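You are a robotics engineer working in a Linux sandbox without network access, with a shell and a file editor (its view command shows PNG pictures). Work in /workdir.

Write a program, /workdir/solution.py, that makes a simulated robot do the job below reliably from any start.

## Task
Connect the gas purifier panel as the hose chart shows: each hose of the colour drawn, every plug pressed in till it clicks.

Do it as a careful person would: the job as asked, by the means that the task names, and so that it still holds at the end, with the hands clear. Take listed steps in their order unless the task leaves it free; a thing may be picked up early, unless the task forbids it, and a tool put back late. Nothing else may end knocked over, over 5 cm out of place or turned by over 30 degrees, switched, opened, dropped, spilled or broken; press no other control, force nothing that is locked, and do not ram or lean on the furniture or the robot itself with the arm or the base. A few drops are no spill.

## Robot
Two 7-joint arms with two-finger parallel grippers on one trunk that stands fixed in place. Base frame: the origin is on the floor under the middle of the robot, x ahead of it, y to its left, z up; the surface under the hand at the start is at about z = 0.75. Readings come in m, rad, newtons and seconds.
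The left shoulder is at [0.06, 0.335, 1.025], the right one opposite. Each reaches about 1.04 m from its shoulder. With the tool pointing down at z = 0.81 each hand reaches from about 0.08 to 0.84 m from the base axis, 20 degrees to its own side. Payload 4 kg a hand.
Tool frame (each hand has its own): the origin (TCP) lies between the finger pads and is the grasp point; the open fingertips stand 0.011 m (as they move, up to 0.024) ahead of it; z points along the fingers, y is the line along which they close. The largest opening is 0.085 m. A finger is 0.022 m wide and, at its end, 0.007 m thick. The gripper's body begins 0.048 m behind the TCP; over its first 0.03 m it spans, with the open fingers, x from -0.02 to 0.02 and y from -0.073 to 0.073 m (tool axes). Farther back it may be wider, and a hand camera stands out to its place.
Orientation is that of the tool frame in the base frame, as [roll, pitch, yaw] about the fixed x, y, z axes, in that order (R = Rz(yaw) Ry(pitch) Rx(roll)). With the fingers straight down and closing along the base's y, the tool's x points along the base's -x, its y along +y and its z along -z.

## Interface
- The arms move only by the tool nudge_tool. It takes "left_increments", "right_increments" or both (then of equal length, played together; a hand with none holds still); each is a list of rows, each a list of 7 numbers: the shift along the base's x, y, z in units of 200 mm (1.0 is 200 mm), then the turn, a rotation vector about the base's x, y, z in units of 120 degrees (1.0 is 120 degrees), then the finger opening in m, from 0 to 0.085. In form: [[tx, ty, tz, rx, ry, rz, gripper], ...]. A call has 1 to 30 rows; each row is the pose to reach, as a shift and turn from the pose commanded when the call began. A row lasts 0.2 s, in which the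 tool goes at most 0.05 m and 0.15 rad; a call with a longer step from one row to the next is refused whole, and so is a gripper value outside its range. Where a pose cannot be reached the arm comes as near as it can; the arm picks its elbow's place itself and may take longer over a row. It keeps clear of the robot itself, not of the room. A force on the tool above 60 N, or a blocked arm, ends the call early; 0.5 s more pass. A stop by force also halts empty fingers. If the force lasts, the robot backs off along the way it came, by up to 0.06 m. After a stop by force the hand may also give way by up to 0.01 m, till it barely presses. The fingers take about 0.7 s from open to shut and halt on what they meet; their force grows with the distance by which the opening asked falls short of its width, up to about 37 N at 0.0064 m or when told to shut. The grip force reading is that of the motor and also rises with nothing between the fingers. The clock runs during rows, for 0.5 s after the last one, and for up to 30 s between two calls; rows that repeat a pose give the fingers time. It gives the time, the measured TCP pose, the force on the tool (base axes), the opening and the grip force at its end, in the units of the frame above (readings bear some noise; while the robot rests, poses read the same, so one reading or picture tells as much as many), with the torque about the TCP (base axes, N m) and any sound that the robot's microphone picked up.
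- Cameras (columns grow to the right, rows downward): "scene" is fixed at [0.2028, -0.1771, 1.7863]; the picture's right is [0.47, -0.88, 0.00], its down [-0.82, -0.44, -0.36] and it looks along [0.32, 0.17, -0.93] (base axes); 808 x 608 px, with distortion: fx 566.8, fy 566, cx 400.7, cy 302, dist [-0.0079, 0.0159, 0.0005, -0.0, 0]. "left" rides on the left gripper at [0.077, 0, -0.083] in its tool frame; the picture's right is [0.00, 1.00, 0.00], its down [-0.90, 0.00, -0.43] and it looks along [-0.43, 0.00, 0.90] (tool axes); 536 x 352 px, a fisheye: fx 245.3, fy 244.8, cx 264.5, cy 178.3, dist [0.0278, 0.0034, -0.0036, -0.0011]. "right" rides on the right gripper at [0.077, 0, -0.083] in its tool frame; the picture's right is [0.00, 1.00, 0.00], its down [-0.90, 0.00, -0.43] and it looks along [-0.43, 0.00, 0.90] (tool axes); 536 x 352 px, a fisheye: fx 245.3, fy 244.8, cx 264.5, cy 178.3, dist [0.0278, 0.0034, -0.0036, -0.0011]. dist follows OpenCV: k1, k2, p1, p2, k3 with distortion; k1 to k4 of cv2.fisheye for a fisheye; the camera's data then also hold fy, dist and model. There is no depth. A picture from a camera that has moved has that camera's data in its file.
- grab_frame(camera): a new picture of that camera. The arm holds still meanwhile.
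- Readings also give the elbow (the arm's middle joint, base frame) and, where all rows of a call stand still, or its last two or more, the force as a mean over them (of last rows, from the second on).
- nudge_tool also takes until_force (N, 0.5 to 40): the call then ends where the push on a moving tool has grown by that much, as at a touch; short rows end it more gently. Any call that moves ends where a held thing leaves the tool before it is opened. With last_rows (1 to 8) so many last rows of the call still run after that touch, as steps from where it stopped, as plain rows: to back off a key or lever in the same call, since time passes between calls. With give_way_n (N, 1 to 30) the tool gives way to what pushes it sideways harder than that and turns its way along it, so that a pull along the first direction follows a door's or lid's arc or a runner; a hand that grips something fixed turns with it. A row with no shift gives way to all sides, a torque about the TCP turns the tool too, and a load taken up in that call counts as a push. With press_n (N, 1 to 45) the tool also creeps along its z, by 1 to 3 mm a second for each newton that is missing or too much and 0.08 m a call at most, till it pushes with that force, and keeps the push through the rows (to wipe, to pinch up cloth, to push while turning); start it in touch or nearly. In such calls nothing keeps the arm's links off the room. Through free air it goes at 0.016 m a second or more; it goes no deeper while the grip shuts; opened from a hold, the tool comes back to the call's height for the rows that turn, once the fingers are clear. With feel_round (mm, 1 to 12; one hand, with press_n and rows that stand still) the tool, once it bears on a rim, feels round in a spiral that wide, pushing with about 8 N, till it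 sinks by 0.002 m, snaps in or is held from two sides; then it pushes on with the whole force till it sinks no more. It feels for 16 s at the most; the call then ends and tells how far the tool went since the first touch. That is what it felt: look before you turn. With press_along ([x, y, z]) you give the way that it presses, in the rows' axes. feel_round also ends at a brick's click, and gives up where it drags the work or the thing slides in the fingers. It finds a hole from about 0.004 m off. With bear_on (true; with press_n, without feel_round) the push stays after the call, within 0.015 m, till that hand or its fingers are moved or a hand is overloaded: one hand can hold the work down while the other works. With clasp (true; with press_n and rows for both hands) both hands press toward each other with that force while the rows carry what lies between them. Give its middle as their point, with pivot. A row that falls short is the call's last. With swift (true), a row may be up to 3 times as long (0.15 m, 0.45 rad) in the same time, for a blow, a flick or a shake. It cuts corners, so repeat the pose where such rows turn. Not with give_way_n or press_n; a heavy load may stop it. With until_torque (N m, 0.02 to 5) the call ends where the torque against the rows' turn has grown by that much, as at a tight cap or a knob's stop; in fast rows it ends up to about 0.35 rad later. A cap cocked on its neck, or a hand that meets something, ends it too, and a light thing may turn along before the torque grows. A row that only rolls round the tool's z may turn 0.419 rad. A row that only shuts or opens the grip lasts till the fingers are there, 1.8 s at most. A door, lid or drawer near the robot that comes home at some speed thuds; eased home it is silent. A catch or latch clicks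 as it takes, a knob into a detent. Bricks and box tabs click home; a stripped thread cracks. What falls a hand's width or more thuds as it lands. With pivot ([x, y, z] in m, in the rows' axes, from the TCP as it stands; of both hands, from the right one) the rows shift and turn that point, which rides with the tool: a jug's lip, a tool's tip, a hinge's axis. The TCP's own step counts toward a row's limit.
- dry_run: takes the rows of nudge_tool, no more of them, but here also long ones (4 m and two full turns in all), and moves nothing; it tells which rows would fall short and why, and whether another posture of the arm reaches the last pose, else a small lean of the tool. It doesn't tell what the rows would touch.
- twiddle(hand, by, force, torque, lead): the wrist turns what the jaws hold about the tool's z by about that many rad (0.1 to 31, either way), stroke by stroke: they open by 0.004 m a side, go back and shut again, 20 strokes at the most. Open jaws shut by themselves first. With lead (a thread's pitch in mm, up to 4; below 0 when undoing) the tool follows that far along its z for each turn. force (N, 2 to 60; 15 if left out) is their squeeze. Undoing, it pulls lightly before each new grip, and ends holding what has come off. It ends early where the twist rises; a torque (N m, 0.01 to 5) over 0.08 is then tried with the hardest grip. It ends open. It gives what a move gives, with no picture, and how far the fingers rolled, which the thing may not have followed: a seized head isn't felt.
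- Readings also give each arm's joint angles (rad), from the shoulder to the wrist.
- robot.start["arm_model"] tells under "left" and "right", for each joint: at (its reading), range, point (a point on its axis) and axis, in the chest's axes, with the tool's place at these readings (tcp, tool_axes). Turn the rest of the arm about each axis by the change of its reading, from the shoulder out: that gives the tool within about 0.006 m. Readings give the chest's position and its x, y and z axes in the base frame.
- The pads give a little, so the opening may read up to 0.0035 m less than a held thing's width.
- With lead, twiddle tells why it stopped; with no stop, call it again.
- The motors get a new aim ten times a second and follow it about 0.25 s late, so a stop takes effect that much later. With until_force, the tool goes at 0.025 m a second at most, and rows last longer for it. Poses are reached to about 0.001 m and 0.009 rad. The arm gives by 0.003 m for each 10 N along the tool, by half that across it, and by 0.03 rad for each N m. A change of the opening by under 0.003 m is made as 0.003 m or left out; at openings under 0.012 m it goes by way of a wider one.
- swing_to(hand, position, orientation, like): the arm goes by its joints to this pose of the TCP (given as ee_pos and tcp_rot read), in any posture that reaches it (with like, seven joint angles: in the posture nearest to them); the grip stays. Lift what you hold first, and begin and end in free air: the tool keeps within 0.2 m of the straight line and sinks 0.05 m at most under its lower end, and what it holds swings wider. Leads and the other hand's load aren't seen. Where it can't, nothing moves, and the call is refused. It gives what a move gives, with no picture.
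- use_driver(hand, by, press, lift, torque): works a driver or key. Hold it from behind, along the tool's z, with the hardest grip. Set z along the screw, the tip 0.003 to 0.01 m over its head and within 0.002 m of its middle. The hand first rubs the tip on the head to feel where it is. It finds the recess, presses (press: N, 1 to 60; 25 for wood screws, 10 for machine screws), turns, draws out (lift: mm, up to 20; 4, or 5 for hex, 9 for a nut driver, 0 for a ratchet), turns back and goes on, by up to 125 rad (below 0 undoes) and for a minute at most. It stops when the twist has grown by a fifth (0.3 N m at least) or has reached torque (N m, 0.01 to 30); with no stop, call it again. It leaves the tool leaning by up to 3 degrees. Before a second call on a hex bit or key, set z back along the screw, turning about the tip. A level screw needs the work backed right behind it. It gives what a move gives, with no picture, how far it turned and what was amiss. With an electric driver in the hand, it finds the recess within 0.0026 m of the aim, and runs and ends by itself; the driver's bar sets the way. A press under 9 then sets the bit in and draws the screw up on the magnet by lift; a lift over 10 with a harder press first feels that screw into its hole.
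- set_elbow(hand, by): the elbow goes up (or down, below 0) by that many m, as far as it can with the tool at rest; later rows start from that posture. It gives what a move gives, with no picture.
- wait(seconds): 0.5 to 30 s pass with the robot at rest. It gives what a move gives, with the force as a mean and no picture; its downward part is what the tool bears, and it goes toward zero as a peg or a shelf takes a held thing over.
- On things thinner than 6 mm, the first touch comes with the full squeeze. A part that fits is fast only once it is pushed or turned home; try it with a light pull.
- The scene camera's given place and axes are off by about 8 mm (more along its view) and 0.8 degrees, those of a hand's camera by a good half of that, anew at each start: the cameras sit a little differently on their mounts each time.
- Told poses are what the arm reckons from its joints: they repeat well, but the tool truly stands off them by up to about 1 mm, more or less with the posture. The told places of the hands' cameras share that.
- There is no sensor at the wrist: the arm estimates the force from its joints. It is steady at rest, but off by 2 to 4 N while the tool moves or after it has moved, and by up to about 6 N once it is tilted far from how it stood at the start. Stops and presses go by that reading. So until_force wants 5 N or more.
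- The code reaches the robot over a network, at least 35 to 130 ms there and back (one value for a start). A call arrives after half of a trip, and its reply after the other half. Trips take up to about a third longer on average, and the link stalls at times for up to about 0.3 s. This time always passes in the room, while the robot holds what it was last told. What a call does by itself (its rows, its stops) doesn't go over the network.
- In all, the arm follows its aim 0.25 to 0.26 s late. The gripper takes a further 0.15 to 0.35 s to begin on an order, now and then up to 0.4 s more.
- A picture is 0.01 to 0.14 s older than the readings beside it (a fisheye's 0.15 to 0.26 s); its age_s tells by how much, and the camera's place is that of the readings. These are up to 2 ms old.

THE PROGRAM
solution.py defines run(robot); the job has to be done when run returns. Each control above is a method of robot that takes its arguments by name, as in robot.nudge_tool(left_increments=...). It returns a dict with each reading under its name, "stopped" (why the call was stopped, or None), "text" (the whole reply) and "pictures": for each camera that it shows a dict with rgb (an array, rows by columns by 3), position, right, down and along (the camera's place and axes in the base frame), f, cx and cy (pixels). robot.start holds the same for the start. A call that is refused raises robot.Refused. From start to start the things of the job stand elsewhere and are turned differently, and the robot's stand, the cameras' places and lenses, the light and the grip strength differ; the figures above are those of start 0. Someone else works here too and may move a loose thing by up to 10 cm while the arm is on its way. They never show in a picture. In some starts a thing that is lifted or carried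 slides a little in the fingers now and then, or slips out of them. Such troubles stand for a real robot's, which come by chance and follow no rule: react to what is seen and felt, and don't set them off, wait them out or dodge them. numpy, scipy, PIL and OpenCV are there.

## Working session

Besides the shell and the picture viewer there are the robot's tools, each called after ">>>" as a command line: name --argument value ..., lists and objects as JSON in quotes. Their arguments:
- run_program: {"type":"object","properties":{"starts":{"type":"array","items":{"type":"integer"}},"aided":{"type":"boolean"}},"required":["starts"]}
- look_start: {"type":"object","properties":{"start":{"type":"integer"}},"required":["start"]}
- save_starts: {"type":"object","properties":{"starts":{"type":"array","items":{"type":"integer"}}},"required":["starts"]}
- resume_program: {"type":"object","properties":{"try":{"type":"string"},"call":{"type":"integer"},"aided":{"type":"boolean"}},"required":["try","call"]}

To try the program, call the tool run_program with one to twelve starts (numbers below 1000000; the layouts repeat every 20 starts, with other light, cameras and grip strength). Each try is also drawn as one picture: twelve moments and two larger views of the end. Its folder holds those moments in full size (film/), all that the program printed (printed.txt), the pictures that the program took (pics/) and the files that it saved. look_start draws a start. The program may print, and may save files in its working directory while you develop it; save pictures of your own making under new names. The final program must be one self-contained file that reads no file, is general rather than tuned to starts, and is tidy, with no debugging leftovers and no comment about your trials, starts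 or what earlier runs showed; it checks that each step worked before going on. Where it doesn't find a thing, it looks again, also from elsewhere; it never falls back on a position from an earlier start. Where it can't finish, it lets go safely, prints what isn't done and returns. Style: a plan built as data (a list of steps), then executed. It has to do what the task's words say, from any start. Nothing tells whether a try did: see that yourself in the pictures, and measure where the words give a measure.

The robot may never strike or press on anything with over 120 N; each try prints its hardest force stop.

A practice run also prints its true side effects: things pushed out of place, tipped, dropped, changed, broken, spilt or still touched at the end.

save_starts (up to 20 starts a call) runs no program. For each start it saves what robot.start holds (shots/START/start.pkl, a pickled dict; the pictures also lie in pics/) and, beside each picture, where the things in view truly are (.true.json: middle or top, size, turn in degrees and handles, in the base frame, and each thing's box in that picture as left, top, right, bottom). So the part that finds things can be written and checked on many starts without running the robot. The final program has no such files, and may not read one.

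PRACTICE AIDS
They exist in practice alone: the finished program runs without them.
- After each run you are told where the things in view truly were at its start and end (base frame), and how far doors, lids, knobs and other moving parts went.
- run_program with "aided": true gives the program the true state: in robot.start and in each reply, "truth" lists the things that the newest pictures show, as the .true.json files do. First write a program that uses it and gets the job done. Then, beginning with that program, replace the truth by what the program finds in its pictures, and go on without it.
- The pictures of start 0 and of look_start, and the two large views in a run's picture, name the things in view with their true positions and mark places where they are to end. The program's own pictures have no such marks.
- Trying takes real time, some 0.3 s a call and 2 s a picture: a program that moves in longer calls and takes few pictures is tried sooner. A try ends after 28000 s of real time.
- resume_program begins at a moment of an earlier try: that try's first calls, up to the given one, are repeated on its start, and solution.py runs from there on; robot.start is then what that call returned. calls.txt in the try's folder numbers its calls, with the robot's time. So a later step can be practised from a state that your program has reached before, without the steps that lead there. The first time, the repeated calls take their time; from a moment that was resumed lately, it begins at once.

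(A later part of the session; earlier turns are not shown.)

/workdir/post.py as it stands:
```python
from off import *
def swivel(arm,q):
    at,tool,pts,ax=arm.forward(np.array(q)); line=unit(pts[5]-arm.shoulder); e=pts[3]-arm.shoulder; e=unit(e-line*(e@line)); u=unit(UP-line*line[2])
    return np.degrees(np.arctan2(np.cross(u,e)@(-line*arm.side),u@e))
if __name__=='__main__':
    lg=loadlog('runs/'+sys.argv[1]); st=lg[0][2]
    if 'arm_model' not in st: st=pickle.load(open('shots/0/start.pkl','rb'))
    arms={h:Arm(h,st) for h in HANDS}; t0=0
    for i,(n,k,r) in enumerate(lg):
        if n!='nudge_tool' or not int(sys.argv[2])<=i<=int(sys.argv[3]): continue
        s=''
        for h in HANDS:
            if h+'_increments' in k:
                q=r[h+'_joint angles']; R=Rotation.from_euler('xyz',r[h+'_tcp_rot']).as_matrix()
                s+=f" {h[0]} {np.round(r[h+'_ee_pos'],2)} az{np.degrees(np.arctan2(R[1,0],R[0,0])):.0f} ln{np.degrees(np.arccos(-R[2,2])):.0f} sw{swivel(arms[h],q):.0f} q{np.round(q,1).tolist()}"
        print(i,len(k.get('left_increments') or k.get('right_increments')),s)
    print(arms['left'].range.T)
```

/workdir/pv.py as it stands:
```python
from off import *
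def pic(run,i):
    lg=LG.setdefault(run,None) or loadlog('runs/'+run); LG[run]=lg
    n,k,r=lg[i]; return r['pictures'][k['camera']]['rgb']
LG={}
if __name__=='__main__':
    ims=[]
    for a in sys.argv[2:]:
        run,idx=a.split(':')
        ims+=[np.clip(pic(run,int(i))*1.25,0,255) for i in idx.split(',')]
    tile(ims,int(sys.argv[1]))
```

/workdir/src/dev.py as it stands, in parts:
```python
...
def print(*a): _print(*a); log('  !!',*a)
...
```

```bash
cd /workdir && cat > betw.py <<'E'
import re,sys,glob,numpy as np
s=np.array([-0.075,0,0.103]); s/=np.linalg.norm(s); p=np.array([s[2],0,-s[0]])
rows=[]
for f in sorted(glob.glob(f'runs/{sys.argv[1]}_*/trace.txt')):
    for l in open(f):
        if '## between' in l:
            v=np.array(eval(re.findall(r'\[[^\]]*\]',l)[-1])); m=eval(re.findall(r'\[[^\]]*\]',l)[1])[0]
            rows.append((v@s,v@p,v[1],m))
r=np.array(rows); print(len(r)); np.set_printoptions(precision=1,suppress=True)
print(np.percentile(r,[0,2,10,50,90,98,100],axis=0))
E
python3 betw.py 022; grep -E '##|!!|====' runs/022_start0/trace.txt | cut -c1-170 | sed -n '19,50p'; grep -n -B12 'slipped' runs/022_start3/trace.txt | cut -c1-260
```

```text
98
[[-2.5 -4.6 -2.4  0.6]
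 [-0.3 -2.3 -1.8  0.8]
 [ 1.4 -1.5 -1.   0.9]
 [ 5.   0.3  0.1  1. ]
 [11.1  1.4  1.4  1. ]
 [13.   1.7  3.5  1. ]
 [14.9  2.   4.   1. ]]
  ## hover [0.648, -0.124, 0.829] tilt 0.2 None inhand [1.8, 0.0, 19.5] 35.1 ERR [0.9, 0.1, 0.6] ang 1.8 truetilt 2 slide 0.1 match 0.76
  ## pressed 11.8 snap
==== step 3 connect ['brown', 'OXYGEN IN', 'MOISTURE OUT']
  ## lying [0.421, -0.21, 0.757] tilt 90.0 [1.0]  ERR [4.3, 0.5, 0.4] ang 1.2 truetilt 90
  ## hanging [0.401, 0.02, 0.901] tilt 14.4 [0.81, 1.0]  ERR [0.6, -1.3, 0.0] ang 9.1 truetilt 6
  ## hanging2 [0.402, 0.021, 0.902] tilt 4.8 [0.83, 0.9, 0.95]  ERR [1.0, -0.1, 1.1] ang 6.6 truetilt 6
  ## between [0.404, 0.018, 0.9] tilt 5.3 [0.9]  ERR [2.6, -2.9, -1.0] ang 6.5 truetilt 6 [-1.5, 0.4, 3.6]
  ## held [0.403, 0.021, 0.902] tilt 4.9 None inhand [1.7, -0.0, 19.6] 35.4 ERR [0.7, -0.7, 1.1] ang 5.4 truetilt 4
  ## hanging [0.41, 0.015, 0.897] tilt 15.3 [0.88, 0.93]  ERR [0.7, 0.7, -0.6] ang 17.6 truetilt 15
  ## hanging2 [0.41, 0.015, 0.898] tilt 11.3 [0.93, 0.88, 0.57]  ERR [0.7, 0.9, 0.2] ang 11.9 truetilt 15
  !! OXYGEN IN to MOISTURE OUT: the brown plug does not hang still
  ## hanging [0.409, 0.016, 0.897] tilt 14.8 [0.86, 0.98]  ERR [0.4, 1.2, -0.7] ang 17.3 truetilt 15
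  ## hanging2 [0.409, 0.015, 0.896] tilt 12.6 [0.64, 0.74, 0.69]  ERR [1.9, 2.2, 1.3] ang 6.6 truetilt 15
  !! OXYGEN IN to MOISTURE OUT: the brown plug does not hang still
  ## hanging [0.408, 0.015, 0.895] tilt 17.4 [0.98, 0.98]  ERR [0.8, 1.0, -0.3] ang 16.9 truetilt 15
  ## hanging2 [0.409, 0.014, 0.896] tilt 11.8 [0.88, 0.95, 0.43]  ERR [1.2, 0.8, 0.7] ang 14.2 truetilt 15
  !! OXYGEN IN to MOISTURE OUT: the brown plug does not hang still
  ## hanging [0.408, 0.015, 0.895] tilt 17.4 [0.93, 0.93]  ERR [0.7, 0.9, -0.3] ang 16.2 truetilt 15
  ## hanging2 [0.408, 0.015, 0.895] tilt 17.2 [0.93, 0.93, 0.33]  ERR [0.6, 1.2, 0.3] ang 19.6 truetilt 15
  !! OXYGEN IN to MOISTURE OUT: the brown plug does not hang still
  ## hanging [0.408, 0.015, 0.895] tilt 16.2 [0.81, 1.0]  ERR [0.7, 1.2, 0.2] ang 16.8 truetilt 15
  ## hanging2 [0.408, 0.015, 0.896] tilt 12.2 [0.76, 0.93, 0.38]  ERR [0.9, 1.2, 1.0] ang 18.9 truetilt 15
  !! OXYGEN IN to MOISTURE OUT: the brown plug does not hang still
  ## hanging [0.408, 0.015, 0.895] tilt 16.8 [0.88, 0.95]  ERR [0.8, 1.0, -0.1] ang 17.7 truetilt 15
  ## hanging2 [0.408, 0.015, 0.895] tilt 18.6 [0.62, 0.98, 0.4]  ERR [0.7, 1.4, 0.2] ang 20.5 truetilt 15
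  !! OXYGEN IN to MOISTURE OUT: the brown plug does not hang still
  ## hanging [0.408, 0.015, 0.894] tilt 17.6 [0.9, 1.0]  ERR [0.8, 1.2, -0.4] ang 17.2 truetilt 15
  ## hanging2 [0.408, 0.015, 0.895] tilt 14.3 [0.86, 0.95, 0.36]  ERR [1.0, 1.3, 0.4] ang 19.8 truetilt 15
  !! OXYGEN IN to MOISTURE OUT: the brown plug does not hang still
  ## hanging [0.408, 0.015, 0.895] tilt 18.2 [0.95, 1.0]  ERR [0.9, 1.2, -0.1] ang 17.1 truetilt 15
  ## hanging2 [0.408, 0.015, 0.895] tilt 18.5 [0.88, 1.0, 0.31]  ERR [0.8, 1.5, 0.3] ang 19.2 truetilt 15
  !! OXYGEN IN to MOISTURE OUT: the brown plug does not hang still
283-      [201 nudge_tool t=364.8 real=587(+3.1) l:[0.383, 0.078, 0.938] w=0.0499 F=[1.7, -1.9, -1.7]  ]
284-      [202 set_elbow t=367.2 real=588(+1.6) l:[0.383, 0.078, 0.938] w=0.0499 F=[0.2, -1.1, -0.7]  ]
285-      [203 nudge_tool t=368.7 real=590(+1.7) l:[0.416, 0.011, 0.925] w=0.0499 F=[-1.0, -1.8, 0.1]  ]
286-      [204 grab_frame t= real=591(+0.9) left ]
287-  ## hanging2 [0.439, -0.034, 0.9] tilt 16.3 [0.98, 0.88, 0.86]  
288-      [205 nudge_tool t=371.2 real=593(+2.5) l:[0.439, -0.023, 0.918] w=0.0499 F=[0.8, -1.1, -1.5]  ]
289-      [206 grab_frame t= real=594(+0.9) left ]
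290-  ## between [0.441, -0.038, 0.898] tilt 14.6 [1.0]   [-1.6, 0.3, 4.5]
291-      [207 nudge_tool t=372.9 real=596(+1.6) l:[0.439, -0.023, 0.918] w=0.0143 F=[0.3, -2.5, -0.8]  ]
292-  ## held [0.439, -0.035, 0.901] tilt 16.0 None inhand [2.1, 0.0, 20.5] 34.9 
293-== checkpoint 207 step 5 {'left': 'along', 'right': 'along'} 6 [[-0.3, 1.3, -1.8, 1.9, -1.8, -1.0, -0.6], [-0.6, 0.8, -2.0, 1.7, -2.3, -1.3, -0.3]]
294-      [208 nudge_tool t=374.6 real=599(+3.2) l:[0.524, 0.077, 0.941] w=0.0 F=[1.1, -0.5, -1.2] r:[0.504, -0.036, 1.023] w=0.0143 F=[-0.5, 0.5, -1.6] ['stopped in row 5 (left hand): the held thing left the tool; the commanded pose is now the measured one'] 
295:  !! AIR to DUST IN: a plug slipped out of the fingers
--
633-  ## hanging [0.439, -0.035, 0.899] tilt 8.5 [1.0, 0.93]  ERR [0.3, -0.0, 1.2] ang 15.2 truetilt 15
634-      [447 nudge_tool t=793.1 real=1109(+4.5) l:[0.387, 0.078, 0.935] w=0.0499 F=[0.1, 0.5, -1.2]  ]
635-      [448 nudge_tool t=794.7 real=1112(+2.2) l:[0.418, 0.013, 0.924] w=0.0499 F=[-0.2, -0.9, -1.2]  ]
636-      [449 grab_frame t= real=1113(+1.0) left ]
637-  ## hanging2 [0.439, -0.035, 0.899] tilt 13.8 [1.0, 0.95, 0.95]  ERR [0.1, -0.1, 0.8] ang 4.7 truetilt 15
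638-      [450 nudge_tool t=796.5 real=1115(+2.5) l:[0.438, -0.026, 0.917] w=0.0499 F=[0.0, 1.4, -0.5]  ]
639-      [451 grab_frame t= real=1116(+0.9) left ]
640-  ## between [0.44, -0.038, 0.896] tilt 13.8 [1.0]  ERR [1.3, -3.0, -1.5] ang 4.0 truetilt 15 [-1.5, 0.4, 3.5]
641-      [452 nudge_tool t=798.3 real=1118(+2.0) l:[0.438, -0.026, 0.917] w=0.0152 F=[-0.1, 1.5, -0.5]  ]
642-  ## held [0.438, -0.035, 0.899] tilt 13.7 None inhand [2.1, 0.0, 20.3] 34.7 ERR [-0.6, -0.3, 1.1] ang 4.6 truetilt 14
643-== checkpoint 452 step 8 {'left': 'along', 'right': 'along'} 10 [[-0.3, 1.0, -1.4, 1.9, -2.2, -0.7, -0.3], [-0.6, 0.8, -2.0, 1.7, -2.3, -1.3, -0.3]]
644-      [453 nudge_tool t=799.9 real=1122(+3.6) l:[0.501, 0.087, 0.942] w=0.0 F=[1.9, -1.6, -2.1] r:[0.483, -0.031, 1.014] w=0.0147 F=[-0.3, 0.9, -2.2] ['stopped in row 5 (left hand): the held thing left the tool; the commanded pose is now the measured one']
645:  !! HYDROGEN to CARBON IN: a plug slipped out of the fingers
```

```bash
cd /workdir && for s in 0 6 7; do echo START $s; grep -E '!!|====' runs/022_start$s/trace.txt | uniq -c | cut -c1-120; done
```

```text
START 0
      1 ==== step 0 take_posture []
      1 ==== step 1 survey []
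      1 ==== step 2 connect ['brown', 'OXYGEN OUT', 'CARRIER']
      1 ==== step 3 connect ['brown', 'OXYGEN IN', 'MOISTURE OUT']
      8   !! OXYGEN IN to MOISTURE OUT: the brown plug does not hang still
      1 ==== step 4 connect ['brown', 'HELIUM', 'MOISTURE IN']
      1 ==== step 5 connect ['blue', 'AIR', 'DUST IN']
      8   !! AIR to DUST IN: the blue plug gave way to the hand
      1 ==== step 6 connect ['blue', 'DUST OUT', 'FLAME']
      1   !! DUST OUT to FLAME: the blue plug gave way to the hand
      1 ==== step 7 connect ['red', 'CARBON OUT', 'FUEL']
      1   !! CARBON OUT to FUEL: the red plug gave way to the hand
      1 ==== step 8 connect ['red', 'HYDROGEN', 'CARBON IN']
      1 ==== step 9 inspect []
      1 ==== step 10 connect ['brown', 'OXYGEN OUT', 'CARRIER']
      1 ==== step 11 connect ['brown', 'OXYGEN IN', 'MOISTURE OUT']
      1   !! OXYGEN IN to MOISTURE OUT: a hand did not get to its place (out of reach)
      1   !! OXYGEN IN to MOISTURE OUT: no brown plug is to be seen hanging
      6   !! OXYGEN IN to MOISTURE OUT: something is in the way of the fingers at the brown plug
      1 ==== step 12 connect ['brown', 'HELIUM', 'MOISTURE IN']
      1 ==== step 13 connect ['blue', 'AIR', 'DUST IN']
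      8   !! AIR to DUST IN: a hand did not get to its place (out of reach)
      1 ==== step 14 connect ['blue', 'DUST OUT', 'FLAME']
      1 ==== step 15 connect ['red', 'CARBON OUT', 'FUEL']
      1 ==== step 16 connect ['red', 'HYDROGEN', 'CARBON IN']
      1 ==== step 17 inspect []
      1 ==== step 18 park []
START 6
      1 ==== step 0 take_posture []
      1 ==== step 1 survey []
      1 ==== step 2 connect ['brown', 'OXYGEN OUT', 'CARRIER']
      1 ==== step 3 connect ['brown', 'OXYGEN IN', 'MOISTURE OUT']
      5   !! OXYGEN IN to MOISTURE OUT: a hand did not get to its place (out of reach)
      1   !! OXYGEN IN to MOISTURE OUT: the brown plug gave way to the hand
      1   !! OXYGEN IN to MOISTURE OUT: a hand did not get to its place (out of reach)
      1   !! OXYGEN IN to MOISTURE OUT: the brown plug gave way to the hand
      1 ==== step 4 connect ['brown', 'HELIUM', 'MOISTURE IN']
      1 ==== step 5 connect ['blue', 'AIR', 'DUST IN']
      8   !! AIR to DUST IN: the blue plug gave way to the hand
      1 ==== step 6 connect ['blue', 'DUST OUT', 'FLAME']
      8   !! DUST OUT to FLAME: the blue plug gave way to the hand
      1 ==== step 7 connect ['red', 'CARBON OUT', 'FUEL']
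      1 ==== step 8 connect ['red', 'HYDROGEN', 'CARBON IN']
      1 ==== step 9 inspect []
      1 ==== step 10 connect ['brown', 'OXYGEN OUT', 'CARRIER']
      1 ==== step 11 connect ['brown', 'OXYGEN IN', 'MOISTURE OUT']
      8   !! OXYGEN IN to MOISTURE OUT: a hand did not get to its place (out of reach)
      1 ==== step 12 connect ['brown', 'HELIUM', 'MOISTURE IN']
      1 ==== step 13 connect ['blue', 'AIR', 'DUST IN']
      8   !! AIR to DUST IN: a hand did not get to its place (out of reach)
      1 ==== step 14 connect ['blue', 'DUST OUT', 'FLAME']
      1   !! DUST OUT to FLAME: the blue plug is no longer where it was
      7   !! DUST OUT to FLAME: a hand did not get to its place (out of reach)
      1 ==== step 15 connect ['red', 'CARBON OUT', 'FUEL']
      1 ==== step 16 connect ['red', 'HYDROGEN', 'CARBON IN']
      1 ==== step 17 inspect []
      1 ==== step 18 park []
START 7
      1 ==== step 0 take_posture []
      1 ==== step 1 survey []
      1 ==== step 2 connect ['brown', 'OXYGEN OUT', 'CARRIER']
      1   !! OXYGEN OUT to CARRIER: a hand did not get to its place (out of reach)
      4   !! OXYGEN OUT to CARRIER: the brown plug gave way to the hand
      1   !! OXYGEN OUT to CARRIER: the plug did not click into CARRIER
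      2   !! OXYGEN OUT to CARRIER: a hand did not get to its place (stopped in row 6 (left hand): the force on the tool
      1 ==== step 3 connect ['brown', 'OXYGEN IN', 'MOISTURE OUT']
      1 ==== step 4 connect ['brown', 'HELIUM', 'MOISTURE IN']
      1   !! HELIUM to MOISTURE IN: the plug did not click into MOISTURE IN
      1 ==== step 5 connect ['blue', 'AIR', 'DUST IN']
      5   !! AIR to DUST IN: a hand did not get to its place (out of reach)
      1 ==== step 6 connect ['blue', 'DUST OUT', 'FLAME']
      8   !! DUST OUT to FLAME: a hand did not get to its place (out of reach)
      1 ==== step 7 connect ['red', 'CARBON OUT', 'FUEL']
      1   !! CARBON OUT to FUEL: the red plug gave way to the hand
      7   !! CARBON OUT to FUEL: a hand did not get to its place (out of reach)
      1 ==== step 8 connect ['red', 'HYDROGEN', 'CARBON IN']
      1   !! HYDROGEN to CARBON IN: a hand did not get to its place (out of reach)
      1   !! HYDROGEN to CARBON IN: the red plug does not hang still
      1 ==== step 9 inspect []
```

```bash
cd /workdir && grep -n -B4 'out of reach' runs/022_start6/trace.txt | cut -c1-330 | head -40; echo; grep -n -B4 'out of reach' runs/022_start7/trace.txt | cut -c1-330 | head -24
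```

```text
103-      [73 wait t=150.6 real=324(+4.4)  ]
104-      [74 grab_frame t= real=325(+1.1) left ]
105-      [75 grab_frame t= real=326(+0.7) right ]
106-  ## hanging [0.389, -0.0, 0.905] tilt 7.2 [1.0, 1.0]  ERR [0.4, 0.8, 2.1] ang 3.1 truetilt 7
107:      [76 nudge_tool t=154.4 real=328(+2.7) r:[0.339, -0.118, 0.92] w=0.0503 F=[2.9, -0.7, 0.0] ['right hand out of reach, approached as far as the arm can: row 8 (row 8: joint 4 at its end (1 is at the shoulder); short by 0.007 m and 0.017 rad)'] ]
108-      [77 set_elbow t=156.7 real=330(+1.3) r:[0.339, -0.118, 0.921] w=0.0503 F=[1.5, 0.1, -0.3]  ]
109:      [78 nudge_tool t=157.5 real=330(+0.5) r:[0.34, -0.118, 0.921] w=0.0503 F=[1.5, 0.0, -0.3] ['right hand out of reach, approached as far as the arm can: row 1 (row 1: joint 4 at its end (1 is at the shoulder); short by 0.007 m and 0.017 rad)'] ]
110:  !! OXYGEN IN to MOISTURE OUT: a hand did not get to its place (out of reach)
--
114-      [81 wait t=167.2 real=337(+3.4)  ]
115-      [82 grab_frame t= real=338(+1.2) left ]
116-      [83 grab_frame t= real=339(+0.7) right ]
117-  ## hanging [0.389, -0.002, 0.905] tilt 8.8 [1.0, 1.0]  ERR [0.0, 1.3, 1.5] ang 3.6 truetilt 6
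118:      [84 nudge_tool t=171.4 real=342(+3.3) r:[0.339, -0.119, 0.922] w=0.0503 F=[2.4, 0.7, -0.5] ['right hand out of reach, approached as far as the arm can: row 8 (row 8: joint 4 at its end (1 is at the shoulder); short by 0.008 m and 0.017 rad)'] ]
119-      [85 set_elbow t=173.8 real=344(+1.7) r:[0.339, -0.119, 0.922] w=0.0503 F=[1.9, -0.6, 0.2]  ]
120:      [86 nudge_tool t=174.6 real=345(+0.6) r:[0.339, -0.119, 0.922] w=0.0503 F=[1.9, -0.6, 0.2] ['right hand out of reach, approached as far as the arm can: row 1 (row 1: joint 4 at its end (1 is at the shoulder); short by 0.008 m and 0.035 rad)'] ]
121:  !! OXYGEN IN to MOISTURE OUT: a hand did not get to its place (out of reach)
--
125-      [89 wait t=184.3 real=352(+4.2)  ]
126-      [90 grab_frame t= real=353(+0.9) left ]
127-      [91 grab_frame t= real=354(+0.7) right ]
128-  ## hanging [0.388, -0.002, 0.905] tilt 7.4 [1.0, 0.98]  ERR [0.6, 0.9, 1.9] ang 2.9 truetilt 6
129:      [92 nudge_tool t=188.1 real=357(+3.5) r:[0.337, -0.12, 0.921] w=0.0503 F=[2.3, -0.5, -0.6] ['right hand out of reach, approached as far as the arm can: row 8 (row 8: joint 4 at its end (1 is at the shoulder); short by 0.007 m and 0.017 rad)'] ]
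130:      [93 set_elbow t=190.3 real=359(+1.8) r:[0.337, -0.119, 0.922] w=0.0503 F=[1.4, -0.2, -0.8] ['right hand out of reach, approached as far as the arm can: row 1'] ]
131:      [94 nudge_tool t=191.1 real=360(+0.7) r:[0.337, -0.12, 0.922] w=0.0503 F=[1.5, -0.2, -0.7] ['right hand out of reach, approached as far as the arm can: row 1 (row 1: joint 4 at its end (1 is at the shoulder); short by 0.006 m and 0.017 rad)'] ]
132:  !! OXYGEN IN to MOISTURE OUT: a hand did not get to its place (out of reach)
--
136-      [97 wait t=200.8 real=367(+3.5)  ]
137-      [98 grab_frame t= real=368(+1.2) left ]
138-      [99 grab_frame t= real=369(+0.8) right ]
139-  ## hanging [0.387, -0.003, 0.904] tilt 7.6 [1.0, 1.0]  ERR [0.7, 1.1, 2.1] ang 2.6 truetilt 6
140:      [100 nudge_tool t=204.5 real=372(+3.2) r:[0.337, -0.121, 0.922] w=0.0503 F=[2.0, -0.9, -1.2] ['right hand out of reach, approached as far as the arm can: row 8 (row 8: joint 4 at its end (1 is at the shoulder); short by 0.007 m and 0.017 rad)'] ]
141-      [101 set_elbow t=206.9 real=374(+1.7) r:[0.337, -0.12, 0.922] w=0.0503 F=[1.5, -0.7, 0.7]  ]
142:      [102 nudge_tool t=207.7 real=375(+0.6) r:[0.337, -0.121, 0.922] w=0.0503 F=[1.6, -0.7, 0.7] ['right hand out of reach, approached as far as the arm can: row 1 (row 1: joint 4 at its end (1 is at the shoulder); short by 0.007 m and 0.017 rad)'] ]
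143:  !! OXYGEN IN to MOISTURE OUT: a hand did not get to its place (out of reach)
--
147-      [105 wait t=217.4 real=381(+3.2)  ]
148-      [106 grab_frame t= real=382(+1.1) left ]
149-      [107 grab_frame t= real=383(+0.7) right ]
150-  ## hanging [0.387, -0.003, 0.904] tilt 8.6 [1.0, 1.0]  ERR [0.4, 1.1, 2.4] ang 3.3 truetilt 6

35-      [25 wait t=66.0 real=130(+11.9)  ]
36-      [26 grab_frame t= real=132(+1.8) right ]
37-      [27 grab_frame t= real=134(+2.1) left ]
38-  ## hanging [0.384, -0.023, 0.902] tilt 4.7 [1.0, 1.0]  ERR [-0.6, 1.0, -1.4] ang 6.4 truetilt 7
39:      [28 nudge_tool t=69.2 real=140(+5.6) l:[0.335, 0.096, 0.914] w=0.0504 F=[0.3, 3.5, -0.9] ['left hand out of reach, approached as far as the arm can: row 8 (row 8: joint 4 at its end (1 is at the shoulder); short by 0.008 m and 0.017 rad)'] ]
40:      [29 set_elbow t=70.3 real=142(+2.3) l:[0.336, 0.096, 0.914] w=0.0504 F=[1.1, 1.7, 0.3] ['left hand out of reach, approached as far as the arm can: row 1'] ]
41:      [30 nudge_tool t=71.1 real=143(+1.5) l:[0.336, 0.096, 0.914] w=0.0504 F=[1.1, 1.7, 0.4] ['left hand out of reach, approached as far as the arm can: row 1 (row 1: joint 4 at its end (1 is at the shoulder); short by 0.007 m and 0.017 rad)'] ]
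42:  !! OXYGEN OUT to CARRIER: a hand did not get to its place (out of reach)
--
47-      [34 grab_frame t= real=159(+1.6) right ]
48-      [35 grab_frame t= real=160(+1.1) left ]
49-  ## hanging [0.389, -0.021, 0.897] tilt 5.6 [1.0, 1.0]  ERR [-0.3, 0.8, -1.4] ang 3.8 truetilt 6
50-      [36 nudge_tool t=84.9 real=170(+9.9) l:[0.334, 0.096, 0.911] w=0.0504 F=[1.7, 0.2, -0.1]  ]
51:      [37 set_elbow t=85.7 real=171(+0.9) l:[0.334, 0.095, 0.911] w=0.0504 F=[1.6, 0.3, 0.0] ['left hand out of reach, approached as far as the arm can: row 1'] ]
--
354-      [248 wait t=434.1 real=680(+7.7)  ]
355-      [249 grab_frame t= real=681(+1.3) left ]
356-      [250 grab_frame t= real=682(+1.0) right ]
357-  ## hanging [0.377, -0.021, 0.92] tilt 4.3 [1.0, 1.0]  
358:      [251 nudge_tool t=437.6 real=686(+4.1) r:[0.327, -0.139, 0.932] w=0.0504 F=[0.9, -0.4, 3.2] ['right hand out of reach, approached as far as the arm can: row 8 (row 8: joint 4 at its end (1 is at the shoulder); short by 0.005 m and 0.017 rad)'] ]
359-      [252 set_elbow t=439.9 real=688(+1.8) r:[0.327, -0.138, 0.933] w=0.0504 F=[1.2, 0.7, 2.0]  ]
360:      [253 nudge_tool t=440.7 real=689(+0.6) r:[0.327, -0.139, 0.932] w=0.0504 F=[1.3, 0.6, 1.9] ['right hand out of reach, approached as far as the arm can: row 1 (row 1: joint 4 at its end (1 is at the shoulder); short by 0.006 m and 0.017 rad)'] ]
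361:  !! AIR to DUST IN: a hand did not get to its place (out of reach)
--
```

```bash
cd /workdir && grep -n -B14 'does not hang still' runs/022_start0/trace.txt | cut -c1-200 | sed -n '33,48p'
```

```text
150-      [106 wait t=197.2 real=364(+3.8)  ]
151-      [107 grab_frame t= real=365(+1.2) left ]
152-      [108 grab_frame t= real=366(+0.8) right ]
153-  ## hanging [0.408, 0.015, 0.895] tilt 17.4 [0.98, 0.98]  ERR [0.8, 1.0, -0.3] ang 16.9 truetilt 15
154-      [109 nudge_tool t=199.9 real=369(+2.3) r:[0.35, -0.092, 0.946] w=0.0506 F=[0.9, 0.9, 1.3]  ]
155-      [110 nudge_tool t=201.3 real=370(+1.3) r:[0.384, -0.027, 0.926] w=0.0506 F=[1.0, 1.1, 0.0]  ]
156-      [111 grab_frame t= real=371(+0.8) right ]
157-  ## hanging2 [0.409, 0.014, 0.896] tilt 11.8 [0.88, 0.95, 0.43]  ERR [1.2, 0.8, 0.7] ang 14.2 truetilt 15
158-      [112 nudge_tool t=202.4 real=372(+1.1) r:[0.359, -0.101, 0.936] w=0.0506 F=[0.6, -0.1, 0.0]  ]
159:  !! OXYGEN IN to MOISTURE OUT: the brown plug does not hang still
160-      [113 nudge_tool t=203.3 real=373(+1.0) r:[0.351, -0.117, 0.961] w=0.0506 F=[0.9, 0.6, 1.2]  ]
161-== checkpoint 113 step 3 {'left': 'along', 'right': None} 2 [[-0.5, 0.9, -2.1, 1.8, -2.2, -1.4, -0.5], [-0.8, 0.8, -1.8, 2.2, -2.3, -0.9, -0.3]]
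162-      [114 nudge_tool t=205.5 real=375(+2.1) l:[0.377, 0.06, 1.115] w=0.0147 F=[0.3, -0.5, -3.0] r:[0.533, -0.019, 0.95] w=0.0506 F=[2.8, 0.7, -0.6]  ]
163-      [115 wait t=211.5 real=378(+3.2)  ]
164-      [116 grab_frame t= real=379(+1.1) left ]
165-      [117 grab_frame t= real=380(+0.8) right ]
```

```bash
cd /workdir && python3 pv.py 3 022_start0:107,108,111 && python3 - <<'E'
import cv2
im=cv2.imread('/workdir/v/m.png'); print(im.shape)
E
grep -E 'out of reach' runs/022_start*/trace.txt | grep -v '!!' | sed -E 's/.*start([0-9]+).*(left|right) hand out of reach.*row [0-9]+: ([^;]*);.*/\1 \2 \3/' | cut -c1-150 | sort | uniq -c | sort -rn | head -20; python3 post.py 022_start6 76 76
```

```text
(352, 1608, 3)
     32 6 right joint 4 at its end (1 is at the shoulder)
     23 7 right joint 4 at its end (1 is at the shoulder)
     20 7 left joint 4 at its end (1 is at the shoulder)
     17 6 right the arm would meet the other arm
     16 6 left joint 4 at its end (1 is at the shoulder)
     16 0 right joint 4 at its end (1 is at the shoulder)
      3 0 left joint 4 at its end (1 is at the shoulder)
      2 7 left the arm would meet the other arm
      2 7 left joint 1, 7 at its end (1 is at the shoulder)
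      1 runs/022_start7/trace.txt:      [542 set_elbow t=992.2 real=1349(+0.4) l:[0.459, 0.144, 0.98] w=0.0853 F=[-1.4, 0.3, 1.3] ['left hand out of reach, ap
      1 runs/022_start7/trace.txt:      [496 set_elbow t=916.0 real=1232(+1.1) l:[0.307, 0.084, 0.953] w=0.0499 F=[-1.3, -0.4, -0.6] ['left hand out of reach,
      1 runs/022_start7/trace.txt:      [484 set_elbow t=891.6 real=1200(+1.4) l:[0.389, -0.019, 0.948] w=0.0499 F=[-0.8, 1.5, -0.5] ['left hand out of reach,
      1 runs/022_start7/trace.txt:      [480 set_elbow t=888.3 real=1194(+1.3) l:[0.353, 0.05, 0.999] w=0.0499 F=[-1.7, -0.3, 0.2] ['left hand out of reach, a
      1 runs/022_start7/trace.txt:      [402 set_elbow t=730.8 real=1002(+0.7) r:[0.336, -0.134, 0.912] w=0.0504 F=[1.1, 0.5, 3.0] ['right hand out of reach, 
      1 runs/022_start7/trace.txt:      [37 set_elbow t=85.7 real=171(+0.9) l:[0.334, 0.095, 0.911] w=0.0504 F=[1.6, 0.3, 0.0] ['left hand out of reach, appro
      1 runs/022_start7/trace.txt:      [29 set_elbow t=70.3 real=142(+2.3) l:[0.336, 0.096, 0.914] w=0.0504 F=[1.1, 1.7, 0.3] ['left hand out of reach, appro
      1 runs/022_start6/trace.txt:      [93 set_elbow t=190.3 real=359(+1.8) r:[0.337, -0.119, 0.922] w=0.0503 F=[1.4, -0.2, -0.8] ['right hand out of reach, 
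      1 runs/022_start6/trace.txt:      [145 set_elbow t=296.7 real=466(+2.2) r:[0.338, -0.106, 0.914] w=0.0503 F=[1.9, -0.2, -0.7] ['right hand out of reach,
      1 runs/022_start6/trace.txt:      [139 set_elbow t=288.8 real=455(+0.9) r:[0.334, -0.119, 0.924] w=0.0503 F=[2.8, 0.8, -0.8] ['right hand out of reach, 
      1 runs/022_start6/trace.txt:      [131 set_elbow t=273.9 real=437(+3.8) r:[0.343, -0.124, 0.914] w=0.0503 F=[3.1, 0.2, -0.1] ['right hand out of reach, 
76 8  r [ 0.34 -0.12  0.92] az-109 ln37 sw36 q[-0.8, 0.5, -1.5, 2.5, -1.4, -0.2, -1.0]
[[-3.0543 -2.1991 -3.0543  0.0349 -3.0543 -2.042  -3.0543]
 [ 3.0543  2.1991  3.0543  2.5307  3.0543  2.042   3.0543]]
```

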